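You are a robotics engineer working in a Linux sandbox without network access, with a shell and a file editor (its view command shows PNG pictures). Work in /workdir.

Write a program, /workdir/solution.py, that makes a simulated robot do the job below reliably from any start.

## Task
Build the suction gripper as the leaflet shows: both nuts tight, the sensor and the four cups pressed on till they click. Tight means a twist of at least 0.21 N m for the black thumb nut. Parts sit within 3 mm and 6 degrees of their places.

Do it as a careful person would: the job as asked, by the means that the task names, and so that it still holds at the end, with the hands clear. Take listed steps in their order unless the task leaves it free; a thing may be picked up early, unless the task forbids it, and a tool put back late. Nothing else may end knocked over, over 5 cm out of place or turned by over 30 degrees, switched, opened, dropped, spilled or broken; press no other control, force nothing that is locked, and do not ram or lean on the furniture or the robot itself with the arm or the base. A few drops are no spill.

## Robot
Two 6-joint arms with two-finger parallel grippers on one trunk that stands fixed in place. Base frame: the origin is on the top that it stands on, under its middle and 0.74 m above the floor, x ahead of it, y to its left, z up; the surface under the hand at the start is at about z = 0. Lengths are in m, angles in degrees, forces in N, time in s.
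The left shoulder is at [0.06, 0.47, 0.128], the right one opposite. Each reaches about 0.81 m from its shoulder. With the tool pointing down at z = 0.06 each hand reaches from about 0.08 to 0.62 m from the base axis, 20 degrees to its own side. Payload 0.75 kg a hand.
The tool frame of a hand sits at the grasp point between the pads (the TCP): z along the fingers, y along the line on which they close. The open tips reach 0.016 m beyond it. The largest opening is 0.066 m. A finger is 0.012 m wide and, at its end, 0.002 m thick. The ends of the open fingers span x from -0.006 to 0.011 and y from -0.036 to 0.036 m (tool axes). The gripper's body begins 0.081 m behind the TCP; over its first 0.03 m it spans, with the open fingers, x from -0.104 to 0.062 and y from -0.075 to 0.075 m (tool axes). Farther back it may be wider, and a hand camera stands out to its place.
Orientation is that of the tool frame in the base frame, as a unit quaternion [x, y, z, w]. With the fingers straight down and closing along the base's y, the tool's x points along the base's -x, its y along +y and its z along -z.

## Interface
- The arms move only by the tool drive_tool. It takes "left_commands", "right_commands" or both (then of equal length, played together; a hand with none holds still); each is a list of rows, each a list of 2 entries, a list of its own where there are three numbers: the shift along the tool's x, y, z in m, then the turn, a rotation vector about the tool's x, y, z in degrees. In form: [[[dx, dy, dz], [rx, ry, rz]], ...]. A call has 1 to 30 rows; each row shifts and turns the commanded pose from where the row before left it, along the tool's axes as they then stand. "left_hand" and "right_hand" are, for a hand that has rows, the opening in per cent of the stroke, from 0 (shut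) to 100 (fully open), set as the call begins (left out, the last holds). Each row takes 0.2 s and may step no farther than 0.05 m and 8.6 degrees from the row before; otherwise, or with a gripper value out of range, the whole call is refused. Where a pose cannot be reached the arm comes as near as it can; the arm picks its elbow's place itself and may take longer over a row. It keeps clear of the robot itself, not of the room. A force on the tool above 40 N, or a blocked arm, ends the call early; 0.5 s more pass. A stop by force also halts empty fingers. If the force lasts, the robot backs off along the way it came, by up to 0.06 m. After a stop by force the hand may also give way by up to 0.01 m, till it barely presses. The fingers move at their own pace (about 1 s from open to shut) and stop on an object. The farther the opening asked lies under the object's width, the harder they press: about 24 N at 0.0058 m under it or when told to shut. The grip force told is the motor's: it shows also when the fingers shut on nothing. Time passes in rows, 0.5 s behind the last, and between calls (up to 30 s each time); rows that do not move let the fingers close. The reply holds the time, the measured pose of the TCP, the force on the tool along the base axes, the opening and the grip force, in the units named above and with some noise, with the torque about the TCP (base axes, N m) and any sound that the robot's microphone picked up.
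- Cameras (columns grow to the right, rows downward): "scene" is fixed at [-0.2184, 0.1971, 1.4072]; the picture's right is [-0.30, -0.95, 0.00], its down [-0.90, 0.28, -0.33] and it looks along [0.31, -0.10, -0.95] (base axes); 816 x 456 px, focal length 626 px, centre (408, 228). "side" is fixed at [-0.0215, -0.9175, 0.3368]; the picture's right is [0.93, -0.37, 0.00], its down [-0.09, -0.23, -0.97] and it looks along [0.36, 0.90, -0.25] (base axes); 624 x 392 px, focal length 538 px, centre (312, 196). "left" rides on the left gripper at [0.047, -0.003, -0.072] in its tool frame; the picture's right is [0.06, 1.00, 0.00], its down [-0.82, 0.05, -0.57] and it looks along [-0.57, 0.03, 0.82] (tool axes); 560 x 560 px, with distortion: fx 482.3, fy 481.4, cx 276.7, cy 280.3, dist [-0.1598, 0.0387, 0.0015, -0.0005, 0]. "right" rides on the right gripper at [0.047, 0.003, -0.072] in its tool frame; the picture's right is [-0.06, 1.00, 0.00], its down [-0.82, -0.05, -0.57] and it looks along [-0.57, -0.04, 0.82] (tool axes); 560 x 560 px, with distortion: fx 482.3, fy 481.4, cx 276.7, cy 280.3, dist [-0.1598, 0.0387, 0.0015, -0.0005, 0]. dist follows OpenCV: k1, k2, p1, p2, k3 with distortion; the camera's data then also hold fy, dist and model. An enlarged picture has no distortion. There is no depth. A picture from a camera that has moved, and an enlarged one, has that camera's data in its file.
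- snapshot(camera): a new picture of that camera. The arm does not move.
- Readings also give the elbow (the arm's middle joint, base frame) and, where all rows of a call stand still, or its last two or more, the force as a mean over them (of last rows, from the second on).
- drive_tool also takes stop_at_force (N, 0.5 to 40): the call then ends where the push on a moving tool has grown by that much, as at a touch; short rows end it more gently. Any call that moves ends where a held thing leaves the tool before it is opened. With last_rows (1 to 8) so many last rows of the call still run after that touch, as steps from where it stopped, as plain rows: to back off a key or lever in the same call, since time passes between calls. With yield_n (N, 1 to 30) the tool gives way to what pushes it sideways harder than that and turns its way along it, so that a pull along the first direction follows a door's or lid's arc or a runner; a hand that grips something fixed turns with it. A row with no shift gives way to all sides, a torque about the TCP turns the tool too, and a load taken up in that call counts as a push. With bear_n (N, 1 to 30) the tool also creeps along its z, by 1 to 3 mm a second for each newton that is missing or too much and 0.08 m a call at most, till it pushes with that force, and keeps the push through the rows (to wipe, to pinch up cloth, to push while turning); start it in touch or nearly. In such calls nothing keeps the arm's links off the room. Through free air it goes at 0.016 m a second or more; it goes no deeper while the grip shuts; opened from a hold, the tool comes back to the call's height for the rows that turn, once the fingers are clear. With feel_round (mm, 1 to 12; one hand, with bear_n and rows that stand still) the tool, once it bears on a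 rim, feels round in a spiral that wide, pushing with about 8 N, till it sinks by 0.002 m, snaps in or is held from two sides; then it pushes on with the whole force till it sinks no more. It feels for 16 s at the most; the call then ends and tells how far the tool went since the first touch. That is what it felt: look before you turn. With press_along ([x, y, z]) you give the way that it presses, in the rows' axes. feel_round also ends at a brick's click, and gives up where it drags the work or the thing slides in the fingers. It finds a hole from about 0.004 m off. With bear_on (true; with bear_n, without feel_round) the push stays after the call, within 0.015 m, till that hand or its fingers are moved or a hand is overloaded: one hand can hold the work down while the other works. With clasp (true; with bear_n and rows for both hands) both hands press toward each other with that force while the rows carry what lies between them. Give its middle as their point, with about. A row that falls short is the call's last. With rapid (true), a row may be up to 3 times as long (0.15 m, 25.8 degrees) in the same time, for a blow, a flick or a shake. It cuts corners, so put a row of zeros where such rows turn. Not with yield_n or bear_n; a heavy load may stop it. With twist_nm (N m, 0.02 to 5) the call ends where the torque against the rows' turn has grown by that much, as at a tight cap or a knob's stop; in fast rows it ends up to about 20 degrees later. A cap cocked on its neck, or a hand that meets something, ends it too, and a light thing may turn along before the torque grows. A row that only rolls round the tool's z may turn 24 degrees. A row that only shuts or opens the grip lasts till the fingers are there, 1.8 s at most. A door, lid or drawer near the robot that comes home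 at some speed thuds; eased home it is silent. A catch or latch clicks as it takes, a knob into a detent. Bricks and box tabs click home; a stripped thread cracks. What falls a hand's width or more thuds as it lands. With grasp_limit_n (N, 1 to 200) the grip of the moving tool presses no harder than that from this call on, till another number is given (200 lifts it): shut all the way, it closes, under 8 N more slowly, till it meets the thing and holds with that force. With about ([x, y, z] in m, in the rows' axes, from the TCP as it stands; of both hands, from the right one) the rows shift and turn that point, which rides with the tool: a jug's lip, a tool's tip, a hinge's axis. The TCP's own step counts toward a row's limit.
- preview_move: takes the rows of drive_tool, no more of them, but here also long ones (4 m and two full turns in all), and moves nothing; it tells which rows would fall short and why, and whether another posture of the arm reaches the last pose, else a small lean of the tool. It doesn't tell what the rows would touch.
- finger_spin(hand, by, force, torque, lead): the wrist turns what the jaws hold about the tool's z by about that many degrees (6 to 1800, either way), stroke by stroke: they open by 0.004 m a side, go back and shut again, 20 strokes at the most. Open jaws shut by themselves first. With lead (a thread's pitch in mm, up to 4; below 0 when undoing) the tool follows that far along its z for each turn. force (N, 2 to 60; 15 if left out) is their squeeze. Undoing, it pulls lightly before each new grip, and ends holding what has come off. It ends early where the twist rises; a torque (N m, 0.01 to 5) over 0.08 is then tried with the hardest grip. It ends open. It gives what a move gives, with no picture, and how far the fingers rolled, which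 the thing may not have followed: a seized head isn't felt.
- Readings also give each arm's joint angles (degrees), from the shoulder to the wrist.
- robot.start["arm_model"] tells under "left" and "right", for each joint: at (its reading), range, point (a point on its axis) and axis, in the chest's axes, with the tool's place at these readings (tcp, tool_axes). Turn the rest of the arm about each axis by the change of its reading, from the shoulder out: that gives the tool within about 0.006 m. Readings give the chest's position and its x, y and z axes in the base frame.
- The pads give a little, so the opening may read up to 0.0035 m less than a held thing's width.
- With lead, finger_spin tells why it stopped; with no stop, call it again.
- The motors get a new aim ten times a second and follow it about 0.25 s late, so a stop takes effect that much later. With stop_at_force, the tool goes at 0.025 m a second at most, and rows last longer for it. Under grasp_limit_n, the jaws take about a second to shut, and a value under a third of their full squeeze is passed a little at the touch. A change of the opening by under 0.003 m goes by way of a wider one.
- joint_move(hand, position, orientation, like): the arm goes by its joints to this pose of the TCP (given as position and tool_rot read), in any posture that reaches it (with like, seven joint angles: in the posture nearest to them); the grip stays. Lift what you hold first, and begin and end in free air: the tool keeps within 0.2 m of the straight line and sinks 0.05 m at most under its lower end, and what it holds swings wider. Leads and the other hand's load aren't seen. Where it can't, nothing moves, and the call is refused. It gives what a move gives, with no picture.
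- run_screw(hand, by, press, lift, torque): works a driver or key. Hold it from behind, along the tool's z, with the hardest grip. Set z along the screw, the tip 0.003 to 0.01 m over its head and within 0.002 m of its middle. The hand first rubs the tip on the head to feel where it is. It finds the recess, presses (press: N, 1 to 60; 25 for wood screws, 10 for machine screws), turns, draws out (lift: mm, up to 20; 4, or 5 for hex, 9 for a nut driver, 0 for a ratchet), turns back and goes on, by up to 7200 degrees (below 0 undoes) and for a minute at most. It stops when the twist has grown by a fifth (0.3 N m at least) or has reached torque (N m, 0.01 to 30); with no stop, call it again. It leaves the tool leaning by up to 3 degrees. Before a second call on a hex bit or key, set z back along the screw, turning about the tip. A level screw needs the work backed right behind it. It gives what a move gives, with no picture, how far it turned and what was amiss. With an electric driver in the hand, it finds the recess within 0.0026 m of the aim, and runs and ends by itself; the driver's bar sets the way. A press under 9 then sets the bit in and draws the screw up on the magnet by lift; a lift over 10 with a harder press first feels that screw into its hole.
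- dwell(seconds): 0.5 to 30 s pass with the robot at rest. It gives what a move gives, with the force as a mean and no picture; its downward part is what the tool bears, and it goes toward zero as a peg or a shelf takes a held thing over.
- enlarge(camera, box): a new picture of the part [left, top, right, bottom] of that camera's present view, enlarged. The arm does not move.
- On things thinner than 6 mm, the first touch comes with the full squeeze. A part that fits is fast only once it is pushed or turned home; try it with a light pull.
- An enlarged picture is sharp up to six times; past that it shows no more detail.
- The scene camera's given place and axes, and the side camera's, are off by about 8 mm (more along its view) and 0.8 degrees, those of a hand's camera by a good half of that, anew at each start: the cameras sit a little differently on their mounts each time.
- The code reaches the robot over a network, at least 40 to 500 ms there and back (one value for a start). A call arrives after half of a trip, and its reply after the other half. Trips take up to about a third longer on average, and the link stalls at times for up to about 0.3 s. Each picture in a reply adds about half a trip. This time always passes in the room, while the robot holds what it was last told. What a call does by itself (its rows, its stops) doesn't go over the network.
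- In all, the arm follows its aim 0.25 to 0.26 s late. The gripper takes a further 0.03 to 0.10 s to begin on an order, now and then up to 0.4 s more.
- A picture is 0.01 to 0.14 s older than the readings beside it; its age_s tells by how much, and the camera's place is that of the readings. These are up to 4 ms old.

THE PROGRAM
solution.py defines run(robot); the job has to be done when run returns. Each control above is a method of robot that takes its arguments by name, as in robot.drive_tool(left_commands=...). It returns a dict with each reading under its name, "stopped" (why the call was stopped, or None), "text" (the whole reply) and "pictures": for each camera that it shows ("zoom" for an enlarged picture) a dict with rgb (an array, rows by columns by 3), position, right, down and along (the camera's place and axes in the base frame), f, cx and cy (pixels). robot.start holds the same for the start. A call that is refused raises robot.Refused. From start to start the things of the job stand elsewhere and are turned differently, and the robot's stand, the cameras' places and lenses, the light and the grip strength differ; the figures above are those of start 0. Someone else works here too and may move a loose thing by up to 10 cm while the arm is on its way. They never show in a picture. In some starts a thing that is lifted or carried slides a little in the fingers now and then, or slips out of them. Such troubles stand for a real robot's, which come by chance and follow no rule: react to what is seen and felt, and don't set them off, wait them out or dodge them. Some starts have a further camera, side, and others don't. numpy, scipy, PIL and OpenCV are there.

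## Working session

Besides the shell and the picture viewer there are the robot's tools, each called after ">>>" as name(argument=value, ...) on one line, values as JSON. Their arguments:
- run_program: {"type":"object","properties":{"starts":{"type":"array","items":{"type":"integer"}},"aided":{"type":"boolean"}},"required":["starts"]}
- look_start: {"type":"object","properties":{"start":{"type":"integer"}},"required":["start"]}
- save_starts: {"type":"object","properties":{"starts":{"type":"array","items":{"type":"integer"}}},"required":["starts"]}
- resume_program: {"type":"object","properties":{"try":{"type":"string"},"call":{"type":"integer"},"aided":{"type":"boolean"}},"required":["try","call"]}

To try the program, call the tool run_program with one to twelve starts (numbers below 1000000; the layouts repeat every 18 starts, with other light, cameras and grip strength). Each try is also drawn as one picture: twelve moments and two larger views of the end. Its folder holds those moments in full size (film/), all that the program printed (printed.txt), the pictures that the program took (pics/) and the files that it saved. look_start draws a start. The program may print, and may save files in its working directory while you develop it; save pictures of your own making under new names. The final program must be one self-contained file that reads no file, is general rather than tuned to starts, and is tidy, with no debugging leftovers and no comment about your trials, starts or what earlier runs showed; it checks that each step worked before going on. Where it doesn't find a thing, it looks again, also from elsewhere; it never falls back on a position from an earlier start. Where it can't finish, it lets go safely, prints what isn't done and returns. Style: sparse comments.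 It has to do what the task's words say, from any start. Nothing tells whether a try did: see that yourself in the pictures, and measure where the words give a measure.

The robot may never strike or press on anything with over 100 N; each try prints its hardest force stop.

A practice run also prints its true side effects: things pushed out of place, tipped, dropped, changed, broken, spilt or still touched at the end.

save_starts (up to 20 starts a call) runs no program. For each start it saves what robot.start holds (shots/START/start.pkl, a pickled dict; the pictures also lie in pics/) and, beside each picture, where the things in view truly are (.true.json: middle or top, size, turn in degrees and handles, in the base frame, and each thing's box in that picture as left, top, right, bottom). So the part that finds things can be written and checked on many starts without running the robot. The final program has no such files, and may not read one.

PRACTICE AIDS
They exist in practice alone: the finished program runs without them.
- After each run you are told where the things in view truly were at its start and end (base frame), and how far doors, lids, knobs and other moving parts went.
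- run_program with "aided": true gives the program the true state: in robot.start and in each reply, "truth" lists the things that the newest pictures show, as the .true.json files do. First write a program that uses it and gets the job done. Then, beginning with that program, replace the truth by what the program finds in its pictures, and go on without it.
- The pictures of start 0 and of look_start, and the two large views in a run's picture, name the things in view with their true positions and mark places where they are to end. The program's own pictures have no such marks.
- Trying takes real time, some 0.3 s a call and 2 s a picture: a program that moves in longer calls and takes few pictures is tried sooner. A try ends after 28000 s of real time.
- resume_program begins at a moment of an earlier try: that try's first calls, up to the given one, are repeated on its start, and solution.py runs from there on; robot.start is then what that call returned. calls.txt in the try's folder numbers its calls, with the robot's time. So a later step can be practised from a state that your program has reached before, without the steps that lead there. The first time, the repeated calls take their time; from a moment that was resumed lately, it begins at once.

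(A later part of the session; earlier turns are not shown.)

```bash
cd /workdir/dev; cat p4_kin.py p5_arm.py
```

```text
# ---------------------------------------------------------------- kinematics

UPPER_ARM, FOREARM, HAND = 0.30585, 0.3, 0.1997
ELBOW_SET = np.arctan2(0.05955, 0.3)
JOINT_LOW = np.array([-170, -75, 24, -150, 14, -168]) * DEG
JOINT_HIGH = np.array([170, 68, 160, 150, 122, 168]) * DEG


def links(q, shoulder):
    """Poses of the upper arm, the forearm and the tool."""
    upper = about_z(q[0]) @ about_y(q[1])
    fore = upper @ about_y(q[2])
    elbow = shoulder + UPPER_ARM * upper @ (np.sin(ELBOW_SET), 0, np.cos(ELBOW_SET))
    tool = fore @ about_z(q[3]) @ about_y(q[4]) @ about_z(q[5])
    return pose(upper, shoulder), pose(fore, elbow), pose(tool, elbow + FOREARM * fore[:, 2] + HAND * tool[:, 2])


def forward(q, shoulder):
    return links(q, shoulder)[2]


def backward(T, shoulder):
    """Joint angles for a tool pose, elbow up and wrist bent down; nan where it is out of reach."""
    wrist = T[:3, 3] - HAND * T[:3, 2] - shoulder
    span = np.linalg.norm(wrist)
    cosine = (span ** 2 - UPPER_ARM ** 2 - FOREARM ** 2) / (2 * UPPER_ARM * FOREARM)
    if abs(cosine) > 1:
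        return np.full(6, np.nan)
    bend = np.arccos(cosine)
    lean = np.arctan2(np.hypot(*wrist[:2]), wrist[2]) - np.arctan2(FOREARM * np.sin(bend), UPPER_ARM + FOREARM * cosine)
    R = (about_z(bearing(wrist)) @ about_y(lean + bend)).T @ T[:3, :3]
    return np.array([bearing(wrist), lean - ELBOW_SET, bend + ELBOW_SET, bearing(R[:, 2]),
                     np.arccos(np.clip(R[2, 2], -1, 1)), np.arctan2(R[2, 1], -R[2, 0])])


def jacobian(q, shoulder):
    upper, fore, tool = links(q, shoulder)
    wrist = tool[:3, 3] - HAND * tool[:3, 2]
    axes = np.array([Z, upper[:3, 1], upper[:3, 1], fore[:3, 2], fore[:3, :3] @ about_z(q[3])[:, 1], tool[:3, 2]])
    pivots = np.array([shoulder, shoulder, fore[:3, 3], wrist, wrist, wrist])
    return np.vstack([np.cross(axes, tool[:3, 3] - pivots).T, axes.T])


def in_range(q):
    return bool(np.all((q > JOINT_LOW) & (q < JOINT_HIGH)))


# ---------------------------------------------------------------- the arms

class Trouble(Exception):
    """A step did not go as planned."""


class Hopeless(Exception):
    """There is no use in trying again."""


MOUNTS = {"left": pose(turn(np.array([-28.1, -26.45, 83.65]) * DEG), (0.0473, -0.0031, -0.0709)),
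          "right": pose(turn(np.array([-26.9, -28.5, 90.2]) * DEG), (0.0473, 0.0033, -0.0714))}
POSE_UNITS = np.repeat([MM, DEG], 3)
WIDEST = 0.066
PAD = np.array([4.5, 0, 12]) * MM
STIFFNESS = np.array([43, 265, 227, 10.4, 37, 10.4])
# Joint offsets, sag under the arm's weight, and the set of the base and of the gripper.
ERROR_SIZES = np.r_[np.array([1.3, 0.7, 0.6, 2.2, 1.8, 3.5, 0.8, 0.8, 2.5]) * DEG,
                    np.repeat([1.0, 0.3, 1.2, 0.35], 3) * np.tile(POSE_UNITS, 2)]


def weight_levers(q):
    """How hard gravity pulls on each joint, as a lever in metres."""
    fore = about_y(q[1] + q[2])
    rolled = fore @ about_z(q[3])
    tool = rolled @ about_y(q[4])[:, 2]
    moment = 0.1 * np.cross(tool, -Z)
    elbow = 0.22 * fore[0, 2] + 0.55 * moment[1]
    return np.array([0, 0.28 * np.sin(q[1] + ELBOW_SET) + elbow, elbow, moment @ fore[:, 2], moment @ rolled[:, 1], 0])


def friction_band(q):
    """The middle and half width of the band in which an aim can lead the joints without moving them."""
    levers = weight_levers(q)
    middle = -np.array([0, 0.3, 0, 0, 0, 0]) - np.array([0, 2.6, 1.6, 11, 3, 0]) * levers
    half = np.array([0.11, 0.5, 0.45, 0.2, 0.2, 0.15]) + np.array([0, 1.0, 0, 0, 0, 0]) * np.abs(levers)
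    return middle * DEG, half * DEG


def cholesky(covariance):
    values, vectors = np.linalg.eigh(covariance / np.outer(POSE_UNITS, POSE_UNITS))
    return POSE_UNITS[:, None] * vectors * np.sqrt(np.maximum(values, 1e-6))


def derivative(function, x, sizes):
    """How a pose changes with each of its parameters."""
    base = function(x)
    return np.stack([difference(function(x + 0.01 * step), base) / (0.01 * step.sum()) for step in np.diag(sizes)], 1)


class Ear:
    """Counts the parts that have clicked home and not popped off again."""

    def __init__(self):
        self.latched = 0

    def hear(self, reply):
        sounds = str(reply.get("heard"))
        self.latched += sounds.count("snap") + sounds.count("click") - sounds.count("pop")
        return reply


class Arm:
    def __init__(self, robot, ear, name):
        self.robot, self.ear, self.name = robot, ear, name
        self.side = 1 if name == "left" else -1
        self.shoulder = np.array([0.06, 0.47 * self.side, 0.128])
        self.signs = np.array([-self.side, 1, 1, -self.side, 1, -self.side])
        self.errors = np.zeros(len(ERROR_SIZES))
        self.mount = MOUNTS[name]
        self.mount_doubt = np.diag(np.square([5.5, 5.5, 5.5, 0.5, 0.5, 0.5] * POSE_UNITS))
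        self.learnt = np.zeros((2, 6))
        self.offsets = []
        self.aim = None
        self.held = self.grip = None
        self.table_tones = []
        self.read(robot.start)

    def read(self, reply):
        q = np.delete(reply[self.name + "_joint angles"], 2) * DEG * self.signs
        told = pose(Rotation.from_quat(reply[self.name + "_tool_rot"]).as_matrix(), reply[self.name + "_position"])
        weights = 0.035 * DEG / (0.12 * POSE_UNITS)
        J = jacobian(q, self.shoulder) * weights[:, None]
        miss = difference(told, forward(q, self.shoulder)) * weights
        self.q = q + np.linalg.solve(J.T @ J + np.eye(6), J.T @ miss)
        self.opening = reply[self.name + "_opening"]
        self.twist = reply[self.name + "_torque"][2]
        return reply

    def tool(self, q=None, errors=None):
        """Where the tool truly is at these readings."""
        q = self.q if q is None else q
        e = self.errors if errors is None else errors
        bent = q + e[:6] + np.array([0, e[6], e[7], e[8], e[8], 0]) * weight_levers(q) * (0, 2, 2, 1, 1, 0)
        return nudge(forward(bent, self.shoulder), e[9:15], self.shoulder) @ pose(turn(e[18:]), e[15:18])

    def camera(self):
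        return self.tool() @ self.mount

    def joints(self, T):
        """The readings at which the tool is truly at T."""
        q = backward(T, self.shoulder)
        for _ in range(3):
            if not np.isnan(q[0]):
                q = backward(T @ inverse(self.tool(q)) @ forward(q, self.shoulder), self.shoulder)
        return q

    def call(self, control, **arguments):
        aim, self.aim = self.aim, None
        reply = self.read(self.ear.hear(getattr(self.robot, control)(**arguments)))
        if not reply["stopped"] and "bear_n" not in arguments:
            self.aim = aim
        return reply

    def take_aim(self, q):
        """Sends the arm to known aims, which the rows that follow build on."""
        T = forward(q + friction_band(q)[0], self.shoulder)
        aim = backward(T, self.shoulder)
        reply = self.call("joint_move", hand=self.name, position=T[:3, 3].tolist(),
                          orientation=Rotation.from_matrix(T[:3, :3]).as_quat().tolist(),
                          like=np.insert(aim * self.signs / DEG, 2, 0).tolist())
        self.aim = None if reply["stopped"] else aim

    def known_aim(self):
        """The aim, taken anew if a stop or a search has changed it."""
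        if self.aim is None:
            self.take_aim(self.q)
        if self.aim is None:
            raise Trouble("the %s arm is blocked" % self.name)
        return self.aim

    def send(self, aims, opening=None, **options):
        rows, last = [], self.known_aim()
        for aim in aims:
            gap = difference(forward(aim, self.shoulder), forward(last, self.shoulder))
            count = int(max(np.linalg.norm(gap[:3]) / 0.045, np.linalg.norm(gap[3:]) / (7.8 * DEG))) + 1
            for via in np.linspace(last, aim, count + 1)[1:]:
                step = inverse(forward(last, self.shoulder)) @ forward(via, self.shoulder)
                rows.append([step[:3, 3].tolist(), (turn_vector(step[:3, :3]) / DEG).tolist()])
                last = via
        self.aim = last
        return self.drive(rows, opening, **options)

    def drive(self, rows, opening=None, **options):
        if opening is not None:
            options[self.name + "_hand"] = float(np.clip(100 * opening / WIDEST, 0, 100))
        for first in range(0, len(rows), 30):
            reply = self.call("drive_tool", **{self.name + "_commands": rows[first:first + 30]}, **options)
            if reply["stopped"]:
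                break
        return reply

    def lead(self, q, way):
        """The aim that drags each joint to q, moving the way given (-1 to 1)."""
        middle, half = friction_band(q)
        down, up = middle - half + self.learnt[0], middle + half + self.learnt[1]
        return q + (up + down) / 2 + way * (up - down) / 2

    def follow(self, path, learn=0.0, **options):
        """Drives through joint readings, one row each, allowing for sag and friction."""
        start = self.q
        steps = np.diff([start] + list(path), axis=0)
        share = np.linalg.norm(steps, axis=1, keepdims=True)
        ways = np.clip(steps * share.sum() / np.maximum(share, 1e-9) / (0.06 * DEG), -1, 1)
        for row in range(1, len(ways)):
            ways[row] = ways[row] if share[row] > 1e-9 else ways[row - 1]
        reply = self.send([self.lead(q, way) for q, way in zip(path, ways)], **options)
        if learn and not reply["stopped"]:
            miss = np.clip(path[-1] - self.q, -0.6 * DEG, 0.6 * DEG)
            stuck = np.abs(self.q - start) < 0.3 * np.abs(path[-1] - start)
            self.learnt += np.where(stuck, miss + 0.04 * DEG * ways[-1], learn * miss) * [ways[-1] < -0.9, ways[-1] > 0.9]
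            self.learnt = np.clip(self.learnt, -0.7 * DEG, 0.7 * DEG)
        return reply

    def paces(self, a, b, length, angle):
        """How many steps it takes between two postures if none is to be longer than these."""
        far = np.linalg.norm(forward(a, self.shoulder)[:3, 3] - forward(b, self.shoulder)[:3, 3])
        return int(max(far / length, np.abs(b - a).max() / angle)) + 1

    def travel(self, path, **options):
        """Drives through postures, easing in at each."""
        rows = []
        for a, b in zip([self.q] + path, path):
            if not np.array_equal(a, b):
                count = self.paces(a, b, 35 * MM, 7 * DEG)
                rows += [a + (b - a) * share / count for share in [*range(1, count), count - 0.35, count]]
        return self.follow(rows + [path[-1]], **options)

    def line(self, T, pace, learn=0.0, **options):
        """Moves the tool straight to T, by so many metres a row."""
        start = self.tool()
        gap = difference(T, start)
        count = int(max(np.linalg.norm(gap[:3]), 0.15 * np.linalg.norm(gap[3:])) / pace) + 1
        shares = np.linspace(0, 1, count + 1)[1:]
        if pace > 4 * MM and count > 1:
            shares = np.r_[shares[:-1], 1 - np.array([0.4, 0.12, 0]) / count]
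        path = [self.joints(nudge(start, gap * share)) for share in shares]
        if np.isnan(path).any():
            raise Trouble("out of reach")
        return self.follow(path, learn, **options)

    def rest(self, rows=1, **options):
        return self.drive([[[0, 0, 0], [0, 0, 0]]] * rows, **options)

    def relax(self, rows=1, **options):
        """Takes the aim back to the middle of the friction band, so that the arm neither creeps nor presses."""
        return self.send([self.lead(self.q, 0)] * rows, **options)

    def bring(self, q, point, place, R):
        """Readings near q that put a point of the tool at a place with the elbow left alone, the tool nearly at R."""
        q, free = q.copy(), [0, 1, 3, 4, 5]
        weights = np.repeat([1 / (0.02 * MM), 1 / DEG], 3)
        for _ in range(3):
            now, J = self.tool(q), jacobian(q, self.shoulder)
            J[:3] += np.cross(J[3:].T, now[:3, :3] @ point).T
            wish = np.r_[place - apply(now, point), turn_vector(R @ now[:3, :3].T)]
            q[free] += np.linalg.lstsq(J[:, free] * weights[:, None], wish * weights, rcond=None)[0]
        return q

    def stroke(self, T, point, offset=np.zeros(3), pace=2 * MM, learn=0.0, **options):
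        """Takes a point of the tool to where T puts it, plus an offset; the elbow, which jitters most, stays still."""
        start, goal = apply(self.tool(), point), apply(T, point) + offset
        count = int(np.linalg.norm(goal - start) / pace) + 1
        path = [self.q]
        for share in np.linspace(0, 1, count + 1)[1:]:
            place = start + (goal - start) * share
            if not offset[:2].any() and goal[2] < start[2]:
                place[:2] = goal[:2]
            path.append(self.bring(path[-1], point, place, T[:3, :3]))
        return self.follow(path[1:], learn, **options)

    def approach(self, T, point, height, across, **options):
        """Brings a point of the tool to a height over where T puts it, coming from above."""
        q = self.bring(self.joints(T), point, apply(T, point) + (height + 8 * MM) * Z, T[:3, :3])
        if not np.isfinite(q).all():
            raise Trouble("out of reach")
        count = self.paces(self.q, q, 8 * MM, 4 * DEG)
        self.follow([*np.linspace(self.q, q, count + 1)[1:], q], 0.3, **options)
        self.stroke(T, point, height * Z, learn=0.5)
        return self.settle(T, point, height, across)

    def roll(self, angle, pace=23.9 * DEG, **options):
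        """Turns the last joint alone, by so much a row."""
        count = int(abs(angle) / pace) + 1
        if self.aim is not None:
            self.aim = self.aim + np.r_[np.zeros(5), angle]
        return self.drive([[[0, 0, 0], [0, 0, angle / count / DEG]]] * count, **options)

    def feel_round(self, width):
        """Lets a held part that bears on a rim seek its hole."""
        return self.rest(3, bear_n=4, feel_round=width / MM, press_along=(-self.tool()[2, :3]).tolist())

    def press(self, force, point, rows=4, **options):
        """Pushes straight down at a point of the tool, by the aims that make the joints' springs bear that force."""
        J = jacobian(self.q, self.shoulder)
        load = -force * (J[2] + np.cross(J[3:].T, self.tool()[:3, :3] @ point)[:, 2])
        aim = self.lead(self.q, np.array([0, 1, 0, 0, 0, 0])) + load / STIFFNESS
        return self.send(list(np.linspace(self.known_aim(), aim, rows + 1)[1:]) + [aim], **options)

    def settle(self, T, point, height, across, along=1.2 * MM, tries=8):
        """Corrects till a point of the tool stands so high over where T puts it; tells what is left."""
        for attempt in range(tries + 1):
            miss = apply(T, point) + height * Z - apply(self.tool(), point)
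            if np.hypot(*miss[:2]) < across and abs(miss[2]) < along or attempt == tries:
                return miss
            J = jacobian(self.q, self.shoulder)
            J[:3] += np.cross(J[3:].T, self.tool()[:3, :3] @ point).T
            scale = np.array([across, across, along, *[0.7 * DEG] * 3])
            wish = np.r_[miss, np.zeros(3)] / scale
            self.follow([self.q + sparse_step(J / scale[:, None], wish)], learn=0.4)

    def view(self):
        view = View(self.ear.hear(self.robot.snapshot(camera=self.name))["pictures"][self.name])
        # The picture is newer than the readings; its stated place tells how far the arm has crept since.
        self.offsets.append(view.camera[:3, 3] - (forward(self.q, self.shoulder) @ MOUNTS[self.name])[:3, 3])
        crept = self.offsets[-1] - np.median(self.offsets, 0) * (1, 1, 0)
        J = jacobian(self.q, self.shoulder)[:3, :3]
        self.q = self.q + np.r_[np.linalg.solve(J.T @ J + 0.003 * np.eye(3), J.T @ crept), 0, 0, 0]
        view.camera = self.camera()
        return view

    def mask_fingers(self, view):
        for side in (-1, 1):
            hull = apply(inverse(self.mount), finger_points(FINGER_HULL, self.opening, side))
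            view.ignore(view.shadow(np.vstack([np.linspace(a, b, 12) for a, b in itertools.combinations(hull, 2)])))

    def in_hand(self):
        """The solids of the fingers and of what they hold, in the camera's frame."""
        solids = fingers_model(self.opening).solids
        if self.held:
            solids += self.held.kind.model.solids.moved(self.held.T)
        return solids.moved(inverse(self.mount))

    def see_held(self, view):
        """Measures how the held part sits in the fingers; tells whether it is there."""
        fingers = fingers_model(self.opening + 0.6 * MM).solids.moved(inverse(self.mount))
        to_camera, kind = inverse(self.mount), self.held.kind
        lever = np.eye(6)
        lever[:3, 3:] = np.cross(np.eye(3), to_camera[:3, :3] @ (self.held.T[:3, 3] - PAD)).T
        for sizes in ((2, 0.7, 2, 1.5, 4, 1.5), (5, 1, 5, 3, 14, 3)):
            modes = lever @ np.kron(np.eye(2), to_camera[:3, :3]) * sizes * POSE_UNITS
            match = locate(view, kind.model, to_camera @ self.held.T, modes, fingers)
            if match.support > 0.27 and match.x @ match.x < 16:
                self.held.T = self.mount @ match.T
                return True
        return False

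    def see_fingers(self, view):
        """Refines the camera's place on the gripper by the fingers' outline."""
        T = inverse(self.mount)
        lever = np.eye(6)
        lever[:3, 3:] = np.cross(np.eye(3), T[:3, 3]).T
        modes = lever @ cholesky(self.mount_doubt)
        match = locate(view, fingers_model(self.opening), T, modes)
        if match.support > 0.45:
            self.mount = inverse(match.T)
            modes = np.linalg.solve(lever, modes)
            self.mount_doubt = modes @ np.linalg.inv(match.information + np.eye(6)) @ modes.T
        return match


def sparse_step(J, wish):
    """The joint change that does most of what is wished with few joints, since each that moves adds jitter."""
    best = None
    for count in (1, 2, 3, 4):
        for chosen in map(list, itertools.combinations(range(6), count)):
            change = np.zeros(6)
            change[chosen] = np.linalg.lstsq(J[:, chosen], wish, rcond=None)[0]
            cost = np.sum(np.square(J @ change - wish)) + np.sum(np.square(J[:, chosen] * 0.07 * DEG))
            if best is None or cost < best[0]:
                best = cost, change
    return best[1]


class Calibration:
    """Estimates the errors of both arms and the place of the body from pictures of the body."""
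    UNMODELLED = np.diag(np.square([0.3, 0.3, 0.5, 0.25, 0.25, 0.15] * POSE_UNITS))

    def __init__(self, arms, place):
        self.arms = arms
        self.model = BODY
        self.sizes = np.r_[ERROR_SIZES, ERROR_SIZES, 18 * MM, 18 * MM, 3 * DEG]
        self.x, self.P = np.r_[np.zeros(2 * len(ERROR_SIZES)), place], np.diag(self.sizes ** 2)
        self.loosen(0, 0)

    def loosen(self, distance, angle):
        """Folds the sightings into the prior and allows that the body has moved since."""
        self.P[-3:, -3:] += np.diag(np.square([distance, distance, angle]))
        self.prior, self.sightings = (self.x, self.P), []

    def body(self, x=None):
        x = self.x if x is None else x
        return pose(about_z(x[-1]), (x[-3], x[-2], 0))

    def share(self, arm):
        return self.arms.index(arm) * len(ERROR_SIZES) + np.arange(len(ERROR_SIZES))

    def expect(self, arm, q):
        """The body's pose in the arm's camera, and its derivative."""
        def seen(y):
            return inverse(arm.tool(q, y[:-3]) @ arm.mount) @ self.body(y)

        used = np.r_[self.share(arm), -3:0]
        H = np.zeros((6, len(self.x)))
        H[:, used] = derivative(seen, self.x[used], self.sizes[used])
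        return seen(self.x[used]), H

    def observe(self, arm, view, blockers=None, learn=True):
        T, H = self.expect(arm, arm.q)
        modes = cholesky(H @ self.P @ H.T + self.UNMODELLED)
        match = locate(view, self.model, T, modes, blockers)
        match.good = match.support > 0.3 and match.count > 60 and match.x @ match.x < 40
        if match.good and learn:
            if len(self.sightings) > 14:
                self.loosen(0, 0)
            spread = modes @ np.linalg.inv(match.information + 0.02 * np.eye(6))
            self.sightings.append((arm, arm.q, nudge(match.T, spread @ match.x),
                                   np.linalg.inv(spread @ modes.T + self.UNMODELLED)))
            self.solve()
            view.camera = arm.camera()
        return match

    def solve(self):
        for _ in range(3):
            information = np.linalg.inv(self.prior[1])
            pull = information @ (self.prior[0] - self.x)
            for arm, q, seen, weight in self.sightings:
                T, H = self.expect(arm, q)
                information = information + H.T @ weight @ H
                pull = pull + H.T @ weight @ difference(seen, T)
            self.P = np.linalg.inv(information)
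            self.x = self.x + self.P @ pull
        for arm in self.arms:
            arm.errors = self.x[self.share(arm)]
```

```bash
cd /workdir/dev; cat p6_plan.py p7_find.py
```

```text
# ---------------------------------------------------------------- room to move

FINGER_PLANES = hull_planes(FINGER_HULL * MM).astype(np.float32)
BULK_CORNERS = np.vstack([corners(*box) for box in BULK])
LINK_RADII = np.array([50, 45, 45, 55, 45, 40, 40, 40]) * MM
SIDE_LIMITS = (-0.70, 0.578)
SIGHT = about_y(-22 * DEG) @ Z
Reach = collections.namedtuple("Reach", "cost arm grip spin tool opening way")


def link_balls(q, shoulder):
    upper, fore, _ = links(q, shoulder)
    return np.vstack([apply(upper, [(0, 0, 0.14), (0, 0, 0.21), (0, 0, 0.275)]),
                      apply(fore, np.outer([0, 0.08, 0.16, 0.23, 0.3], Z))])


def strain(q):
    """How awkward a posture is: near a joint's limit, or with the soft forearm rolled far."""
    return 3 * np.exp(-np.minimum(q - JOINT_LOW, JOINT_HIGH - q) / (9 * DEG)).sum() + (q[3] / (70 * DEG)) ** 2


class Room:
    """What one arm has to keep clear of, and the postures and paths that do."""

    def __init__(self, arm, points, solids, front):
        self.arm, self.solids, self.front = arm, solids, front
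        self.points = points.astype(np.float32)
        self.tree = spatial.cKDTree(points)

    def gaps(self, q, opening):
        """The room left round the fingers, under them, round the gripper's bulk, and round the links."""
        tool = self.arm.tool(q)
        local = (self.points - tool[:3, 3].astype(np.float32)) @ tool[:3, :3].astype(np.float32)
        local[:, 1] = np.abs(local[:, 1])
        local = local[(local[:, 2] < 0.05) & (local[:, 1] < 0.11) & (np.abs(local[:, 0] + 0.025) < 0.12)]
        near = local[(np.abs(local[:, 0]) < 0.055) & (local[:, 2] > -0.1)] - np.float32(Y * opening / 2)
        fingers = (FINGER_PLANES[:, :3] @ near.T + FINGER_PLANES[:, 3:]).max(0).min(initial=0.03)
        balls = link_balls(q, self.arm.shoulder)
        local = np.vstack([local, apply(inverse(tool), balls[:3])]).T
        outside = np.maximum(np.maximum(BULK[:, 0, :, None] - local, local - BULK[:, 1, :, None]), 0)
        distances = np.sqrt(np.square(outside).sum(1).min(0))
        distances[-3:] -= LINK_RADII[:3]
        tips = apply(tool, np.vstack([finger_points(FINGER_HULL, opening, side) for side in (-1, 1)]))
        hull = np.vstack([apply(tool, BULK_CORNERS), balls])
        radii = np.r_[np.zeros(len(BULK_CORNERS)), LINK_RADII]
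        walls = (np.c_[self.front - hull[:, 0], SIDE_LIMITS[1] - hull[:, 1], hull[:, 1] - SIDE_LIMITS[0]].min(1) - radii).min()
        return np.array([fingers, tips[:, 2].min() + 2.5 * MM, min(distances.min(), hull[:, 2].min()) - 5 * MM,
                         min((self.tree.query(balls)[0] - LINK_RADII).min() - 10 * MM, 3 * walls)])

    def gap_round(self, model, T):
        return self.tree.query(apply(T, model.skin[::2]), distance_upper_bound=0.04)[0].min(initial=0.04)

    def slack(self, q, opening):
        gap = self.gaps(q, opening).min()
        if self.arm.held:
            model, T = self.arm.held.kind.model, self.arm.tool(q) @ self.arm.held.T
            gap = min(gap, self.gap_round(model, T), apply(T, model.skin)[:, 2].min())
        return gap

    def passable(self, path, opening, margin=18 * MM):
        """Whether a path keeps the margin, which may taper off toward ends that lie close to something."""
        fine = [path[0]]
        for a, b in zip(path, path[1:]):
            fine += list(np.linspace(a, b, self.arm.paces(a, b, 14 * MM, 5 * DEG) + 1)[1:])
        spots = np.array([forward(q, self.arm.shoulder)[:3, 3] for q in fine])
        run = np.r_[0, np.cumsum(np.linalg.norm(np.diff(spots, axis=0), axis=1))]
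        first, last = (self.slack(q, opening) - 2 * MM for q in (path[0], path[-1]))
        needed = np.minimum(margin, np.minimum(first + 0.12 * run, last + 0.12 * (run[-1] - run)))
        order = np.random.default_rng(0).permutation(len(fine))
        return all(self.slack(fine[i], opening) > needed[i] for i in order)

    def raised(self, q, height):
        """The posture with the tool at least that high, drawn in or pushed out as far as it must be."""
        T = self.arm.tool(q)
        if T[2, 3] >= height:
            return q
        out = unit((T[:3, 3] - self.arm.shoulder) * (1, 1, 0))
        for back in (0, 0.03, -0.03, 0.06, 0.1):
            higher = self.arm.joints(shift(*(Z * (height - T[2, 3]) - back * out)) @ T)
            if in_range(higher):
                return higher
        return q

    def route(self, goal, opening):
        start = self.arm.q
        rng = np.random.default_rng(0)
        for a, b in ((0.13, 0.13), (0.17, 0.17), (0.22, 0.22), (0.28, 0.28), (0.34, 0.34), (0, 0.22), (0.22, 0)):
            via = [self.raised(start, a), self.raised(goal, b)]
            if self.passable([start, *via, goal], opening):
                return [*via, goal]
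        for margin in np.repeat([18 * MM, 10 * MM], 120):
            first, last = (self.raised(q, rng.uniform(0.05, 0.3)) for q in (start, goal))
            middle = first + (last - first) * rng.uniform(-0.2, 1.2, 6) + rng.normal(size=6) * 12 * DEG
            if in_range(middle) and self.slack(middle, opening) > margin:
                if self.passable([start, first, middle, last, goal], opening, margin):
                    return [first, middle, last, goal]
        raise Trouble("no free way for the %s arm" % self.arm.name)

    def viewpoint(self, point, distance, azimuth=None, tilt=8 * DEG):
        """The cost and posture of the best clear view of a point, or None."""
        azimuth = bearing(point - self.arm.shoulder) if azimuth is None else azimuth
        choices = []
        for swing, tip, scale in itertools.product(np.arange(-180, 180, 20) * DEG, np.array([-30, -15, 0, 15, 30]) * DEG,
                                                   (0.8, 1, 1.25)):
            R = tool_frame(azimuth + swing, tilt + tip)
            eye = point - scale * distance * R @ SIGHT
            T = pose(R, eye - R @ self.arm.mount[:3, 3])
            q = backward(T, self.arm.shoulder)
            if in_range(q):
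                choices.append((strain(q) + 0.5 * swing ** 2 + 6 * tip ** 2 + 4 * abs(scale - 1), T, eye))
        around = point + np.vstack([0.02 * circle(6), np.zeros(3)])
        around = around[self.solids.distance(around) > 3 * MM]
        for cost, T, eye in sorted(choices, key=lambda choice: choice[0]):
            q = self.arm.joints(T)
            if in_range(q) and self.slack(q, WIDEST) > 20 * MM and not self.solids.hide(eye, around).any():
                return cost, q
        return None

    def reach(self, kind, T, grip, focus=None):
        """The easiest way to close this grip on a part at T and draw it away, or None.

        With a focus, which the camera should face, it is the way to set the part on a seat at T.
        """
        choices, seated = [], focus is not None
        for spin in kind.spins:
            tool = T @ spin @ inverse(grip.G)
            if tool[2, 2] < -0.3 and abs(tool[2, 1]) < 0.2:
                q = backward(tool, self.arm.shoulder)
                if in_range(q):
                    away = max(0, 0.2 - tool[:2, :3] @ SIGHT @ unit(focus[:2] - T[:2, 3])) if seated else 0
                    choices.append((strain(q) + 10 * tool[2, 1] ** 2 + 1.5 * away, spin, tool))
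        best = None
        for cost, spin, tool in sorted(choices, key=lambda choice: choice[0]):
            if best and cost > best.cost - 0.1:
                break
            q = self.arm.joints(tool)
            for spare in (16 * MM, 10 * MM) if in_range(q) else ():
                gaps = self.gaps(q, grip.width + spare)
                if gaps.min() < (-1 * MM if seated else 0):
                    continue
                total = cost + (2 * np.exp(-gaps / (3 * MM)) * (0.3 if seated else 1, 0.3, 1, 1)).sum() + 0.3 * (spare < 12 * MM)
                if best and total > best.cost:
                    continue
                way = self.way_out(kind, T, tool, grip.width + spare, gaps.min(), seated)
                if way is not None:
                    best = Reach(total + 1 - way[2], self.arm, grip, spin, tool, grip.width + spare, way)
        return best

    def way_out(self, kind, T, tool, opening, gap, seated):
        """A straight stretch along which the hand and the part are free."""
        lengths = np.array([10, 22, 40]) * MM + (kind.travel - 15 * MM) * seated * np.array([0, 0.5, 1]) + 10 * MM * seated * Z
        ways = [Z] if seated else [Z, -tool[:3, 2], unit(unit(-tool[:3, 2] * (1, 1, 0)) + 0.05 * Z)]
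        touch = 0 if seated else min(self.gap_round(kind.model, T), 4 * MM) - 0.7 * MM
        for way in ways:
            for length in lengths:
                lift = shift(*way * length)
                q = self.arm.joints(lift @ tool)
                if not in_range(q) or self.gaps(q, opening).min() < min(gap, 3 * MM) - 1 * MM:
                    break
                if not seated and self.gap_round(kind.model, lift @ T) < touch:
                    break
            else:
                return way
        return None


# ---------------------------------------------------------------- finding things on the table

CELL = 1.5 * MM
GRID = np.dstack(np.meshgrid(np.arange(-0.12, 0.72, CELL), np.arange(-0.62, 0.62, CELL), 0.0)).astype(np.float32)


class Part:
    """A part with its pose: on the table, in the tool's frame while held, in the body's frame once fitted."""

    def __init__(self, kind, T, quality=0.0):
        self.kind, self.T, self.quality = kind, T, quality
        self.failures = 0

    def middle(self):
        return apply(self.T, self.kind.middle)

    def gap(self, point):
        """How far a point lies outside the box round the part."""
        skin, local = self.kind.model.skin, apply(inverse(self.T), point)
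        return np.maximum(skin.min(0) - local, local - skin.max(0)).max()


def on_table(places):
    return (np.abs(places[..., :2] - (0.28, 0)) < (0.32, 0.545)).all(-1)


def on_map(view, image, height=0.0):
    """An image of this view as it lies on a level; zero where the view tells nothing."""
    to_camera = inverse(view.camera)
    H = view.K @ np.c_[to_camera[:3, :2] * CELL, apply(to_camera, GRID[0, 0] + height * Z)]
    laid = cv2.warpPerspective(np.float32(image * view.free), H, GRID.shape[1::-1],
                               flags=cv2.INTER_LINEAR | cv2.WARP_INVERSE_MAP)
    rays = GRID - np.float32(view.camera[:3, 3])
    ahead = rays @ np.float32(view.camera[:3, 2]) > 0.03
    return laid * (ahead & (np.hypot(rays[..., 0], rays[..., 1]) < 1.5 * view.camera[2, 3]))


def cast(eye, points):
    """Where points seem to lie on the table."""
    return eye + (points - eye) * eye[2] / np.maximum(eye[2] - points[:, 2:], 0.02)


def overlay(evidence, outline, reach, rim=4):
    """Slides an outline over a map of signs; gives its best score, which is 1 for a full fit, and that shift."""
    cells = ((outline - GRID[0, 0])[:, :2] / CELL).round().astype(np.int32)
    lo, r = cells.min(0) - rim, int(reach / CELL)
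    inside = np.zeros((cells.max(0) - lo + rim + 1)[::-1], np.uint8)
    cv2.fillConvexPoly(inside, cv2.convexHull(cells - lo), 1)
    around = grown(inside, rim) & (inside == 0)
    template = np.float32(0.65 * inside / inside.sum() - 0.35 * around / around.sum())
    window = cv2.warpAffine(evidence, np.float32([[1, 0, r - lo[0]], [0, 1, r - lo[1]]]),
                            tuple(int(n) + 2 * r for n in inside.shape[::-1]), flags=cv2.INTER_NEAREST)
    _, score, _, best = cv2.minMaxLoc(cv2.matchTemplate(window, template, cv2.TM_CCORR))
    return score, np.r_[np.subtract(best, r) * CELL, 0]


def tones(view):
    """Brightness, redness and blueness, as logarithms."""
    r, g, b = np.moveaxis(np.log(cv2.GaussianBlur(view.rgb.astype(np.float32), (0, 0), 1) + 4), 2, 0)
    return np.array([(r + g + b) / 3, r - g, b - g])


def colours(view, tint):
    """Signs that tell which pixels have a part's or a board's colour; tint is the table's redness and blueness."""
    bright, red, blue = tones(view) - np.float32([0, *tint])[:, None, None]
    size = int(0.06 * view.K[0, 0] / view.camera[2, 3])
    around = cv2.morphologyEx(bright, cv2.MORPH_CLOSE, np.ones((size, size), np.uint8))
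    dim = around - bright
    pink = cv2.GaussianBlur(blue + 0.4 * red, (0, 0), 1.5)
    grey = (np.abs(red) < 0.18) & (np.abs(blue - 0.1) < 0.25)
    dark = np.uint8(grey & (dim > 0.3) & (pink > 0.02))
    masks = {"blue": (blue > 0.22) & (red < -0.16), "green": (red < -0.35) & (np.abs(blue + 0.1) < 0.28),
             "orange": (red > 0.2) & (blue < -0.12) & (red > -0.33 * blue),
             "dark": cv2.morphologyEx(dark, cv2.MORPH_CLOSE, np.ones((size // 14, size // 14), np.uint8))}
    signs = {colour: 2.0 * mask - 1 for colour, mask in masks.items()}
    signs["board"] = np.clip(pink / 0.03 - 1.2, -1, 1) * (grey & (dim < 0.6))
    return signs


def find_boards(evidence):
    """The poses of both boards on a map of signs, each up to a half turn."""
    found = []
    for model in (CUP_BOARD, SPRING_BOARD):
        choices = []
        for yaw in np.arange(0, 180, 3) * DEG:
            T = pose(about_z(yaw), (0.3, 0, 0))
            score, move = overlay(evidence, apply(T, model.skin), 0.5, 8)
            choices.append((score, shift(*move) @ T))
        score, T = max(choices, key=lambda choice: choice[0])
        if score > 0.35:
            found.append((model, T))
            evidence = np.where(footprint(apply(T, model.skin)), 0, evidence)
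    return found


def footprint(points):
    cells = ((points - GRID[0, 0])[:, :2] / CELL).round().astype(np.int32)
    return cv2.fillConvexPoly(np.zeros(GRID.shape[:2], np.uint8), cv2.convexHull(cells), 1) > 0


def levels(boards, place):
    """The heights of what may lie under a place."""
    gap = min([model.solids.distance(apply(inverse(T), [place * (1, 1, 0) + BOARD / 2 * Z]))[0] for model, T in boards],
              default=1)
    return [0.0] if gap > 5 * MM else [BOARD] if gap < -5 * MM else [0.0, BOARD]


def fit_on_table(view, model, T, solids, across=2.5, yaw=8):
    """Fits a thing that rests near the pose T; the match's pose is given in the base frame."""
    to_camera = inverse(view.camera)
    modes = np.kron(np.eye(2), to_camera[:3, :3]) * [across, across, 1.2, 1.5, 1.5, yaw] * POSE_UNITS
    match = locate(view, model, to_camera @ T, modes, solids.moved(to_camera))
    match.T = view.camera @ match.T
    return match


def share_shown(view, part, solids):
    points = apply(part.T, part.kind.patch * 0.9 + part.kind.patch.mean(0) * 0.1)
    points = np.vstack([points, (points + points[::-1]) / 2])
    return (view.shows(view.pixels(points)) & ~solids.hide(view.camera[:3, 3], points, 2 * MM)).mean()


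def find_parts(view, signs, boards, solids):
    """The parts that a view shows; solids are the fixed things that may hide them."""
    eye, found = view.camera[:3, 3], []
    clear = np.ones(GRID.shape[:2], np.float32)
    for colour in dict.fromkeys(kind.colour for kind in KINDS):
        kinds = [kind for kind in KINDS if kind.colour == colour]
        evidence = on_map(view, signs[colour])
        for model, T in boards:
            if model is CUP_BOARD and colour == "dark":
                evidence[footprint(cast(eye, apply(T, HOLDER)))] = 0
        spots, tried = peaks(evidence * clear), []
        while spots:
            spot = spots.pop()
            if any(np.linalg.norm(spot - other) < 9 * MM for other in tried):
                continue
            tried.append(spot)
            part = explain(view, evidence * clear, spot, kinds, boards, solids)
            if part:
                found.append(part)
                solids = solids + part.kind.model.solids.moved(part.T)
                outline = part.kind.patch if part.kind is CROSS_ARM else part.kind.model.skin
                clear[footprint(cast(eye, apply(part.T, outline)))] = 0
                spots = peaks(evidence * clear)
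    return found


def peaks(evidence):
    """The spots where a colour lies thickest, the thickest last."""
    strength = cv2.GaussianBlur(np.maximum(evidence, 0), (0, 0), 3)
    tops = (strength > 0.45) & (strength >= cv2.dilate(strength, np.ones((9, 9))))
    return list(GRID[tops][np.argsort(strength[tops])])


def guesses(view, evidence, spot, kinds, boards, solids):
    """Resting poses that would put a part's colour at a spot of the map, the likeliest first."""
    eye, found = view.camera[:3, 3], []
    for kind, height in itertools.product(kinds, (0.0, BOARD)):
        for slant, azimuth in kind.attitudes(18 if kind is CROSS_ARM else 12):
            T = kind.resting(height * Z, slant, azimuth)
            middle = apply(T, kind.patch.mean(0))
            place = spot + (eye - spot) * middle[2] / eye[2]
            T = shift(*(place - middle)) @ T
            if on_table(place) and height in levels(boards, apply(T, kind.middle)) and not solids.hide(eye, place[None])[0]:
                score, move = overlay(evidence, cast(eye, apply(T, kind.patch)), 0.45 * np.ptp(kind.patch[:, 0]))
                found.append((score, kind, slant, shift(*move * (1 - place[2] / eye[2])) @ T))
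    least = max([0.33] + [guess[0] - 0.3 for guess in found])
    ranked = []
    for score, kind, slant, T in found:
        edges = view.visible(kind.model, inverse(view.camera) @ T) if score > least else [[]]
        if len(edges[0]) > 12:
            agreement = view.shift_scores(*view.normals(inverse(view.camera) @ T, *edges), 2, 2.2 / eye[2]).max()
            ranked.append((0.5 * score + agreement + 0.05 * (slant == 0), kind, slant, T))
    return [guess[1:] for guess in sorted(ranked, key=lambda guess: -guess[0])]


def explain(view, evidence, spot, kinds, boards, solids):
    """The part that best accounts for a patch of colour, which seems to lie at a spot; or None."""
    eye, best, least, tries = view.camera[:3, 3], None, 0, collections.Counter()
    for kind, slant, T in guesses(view, evidence, spot, kinds, boards, solids):
        tries[kind, slant] += 1
        if tries[kind, slant] <= 2 + (slant > 0) and not (least > 1.02 and slant > 0):
            match = fit_on_table(view, kind.model, T, solids, 1.3 if kind is SPRING and tries[kind, slant] == 1 else 2.5)
            score = overlay(evidence, cast(eye, apply(match.T, kind.patch)), CELL)[0]
            merit, bonus = match.score + 0.5 * score, 0.06 * (slant == 0)
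            inside = solids.distance(apply(match.T, kind.model.skin)).min() < -5 * MM
            if merit > max(least - bonus, 0.555) and match.support > 0.28 and score > 0.33 and not inside:
                sight = eye - apply(match.T, kind.middle)
                best, least = Part(kind, match.T, score * sight[2] ** 2 / np.linalg.norm(sight) ** 3), merit + bonus
    if best and share_shown(view, best, solids) > (0.4 if best.kind is CROSS_ARM else 0.8):
        return best
    return None
```

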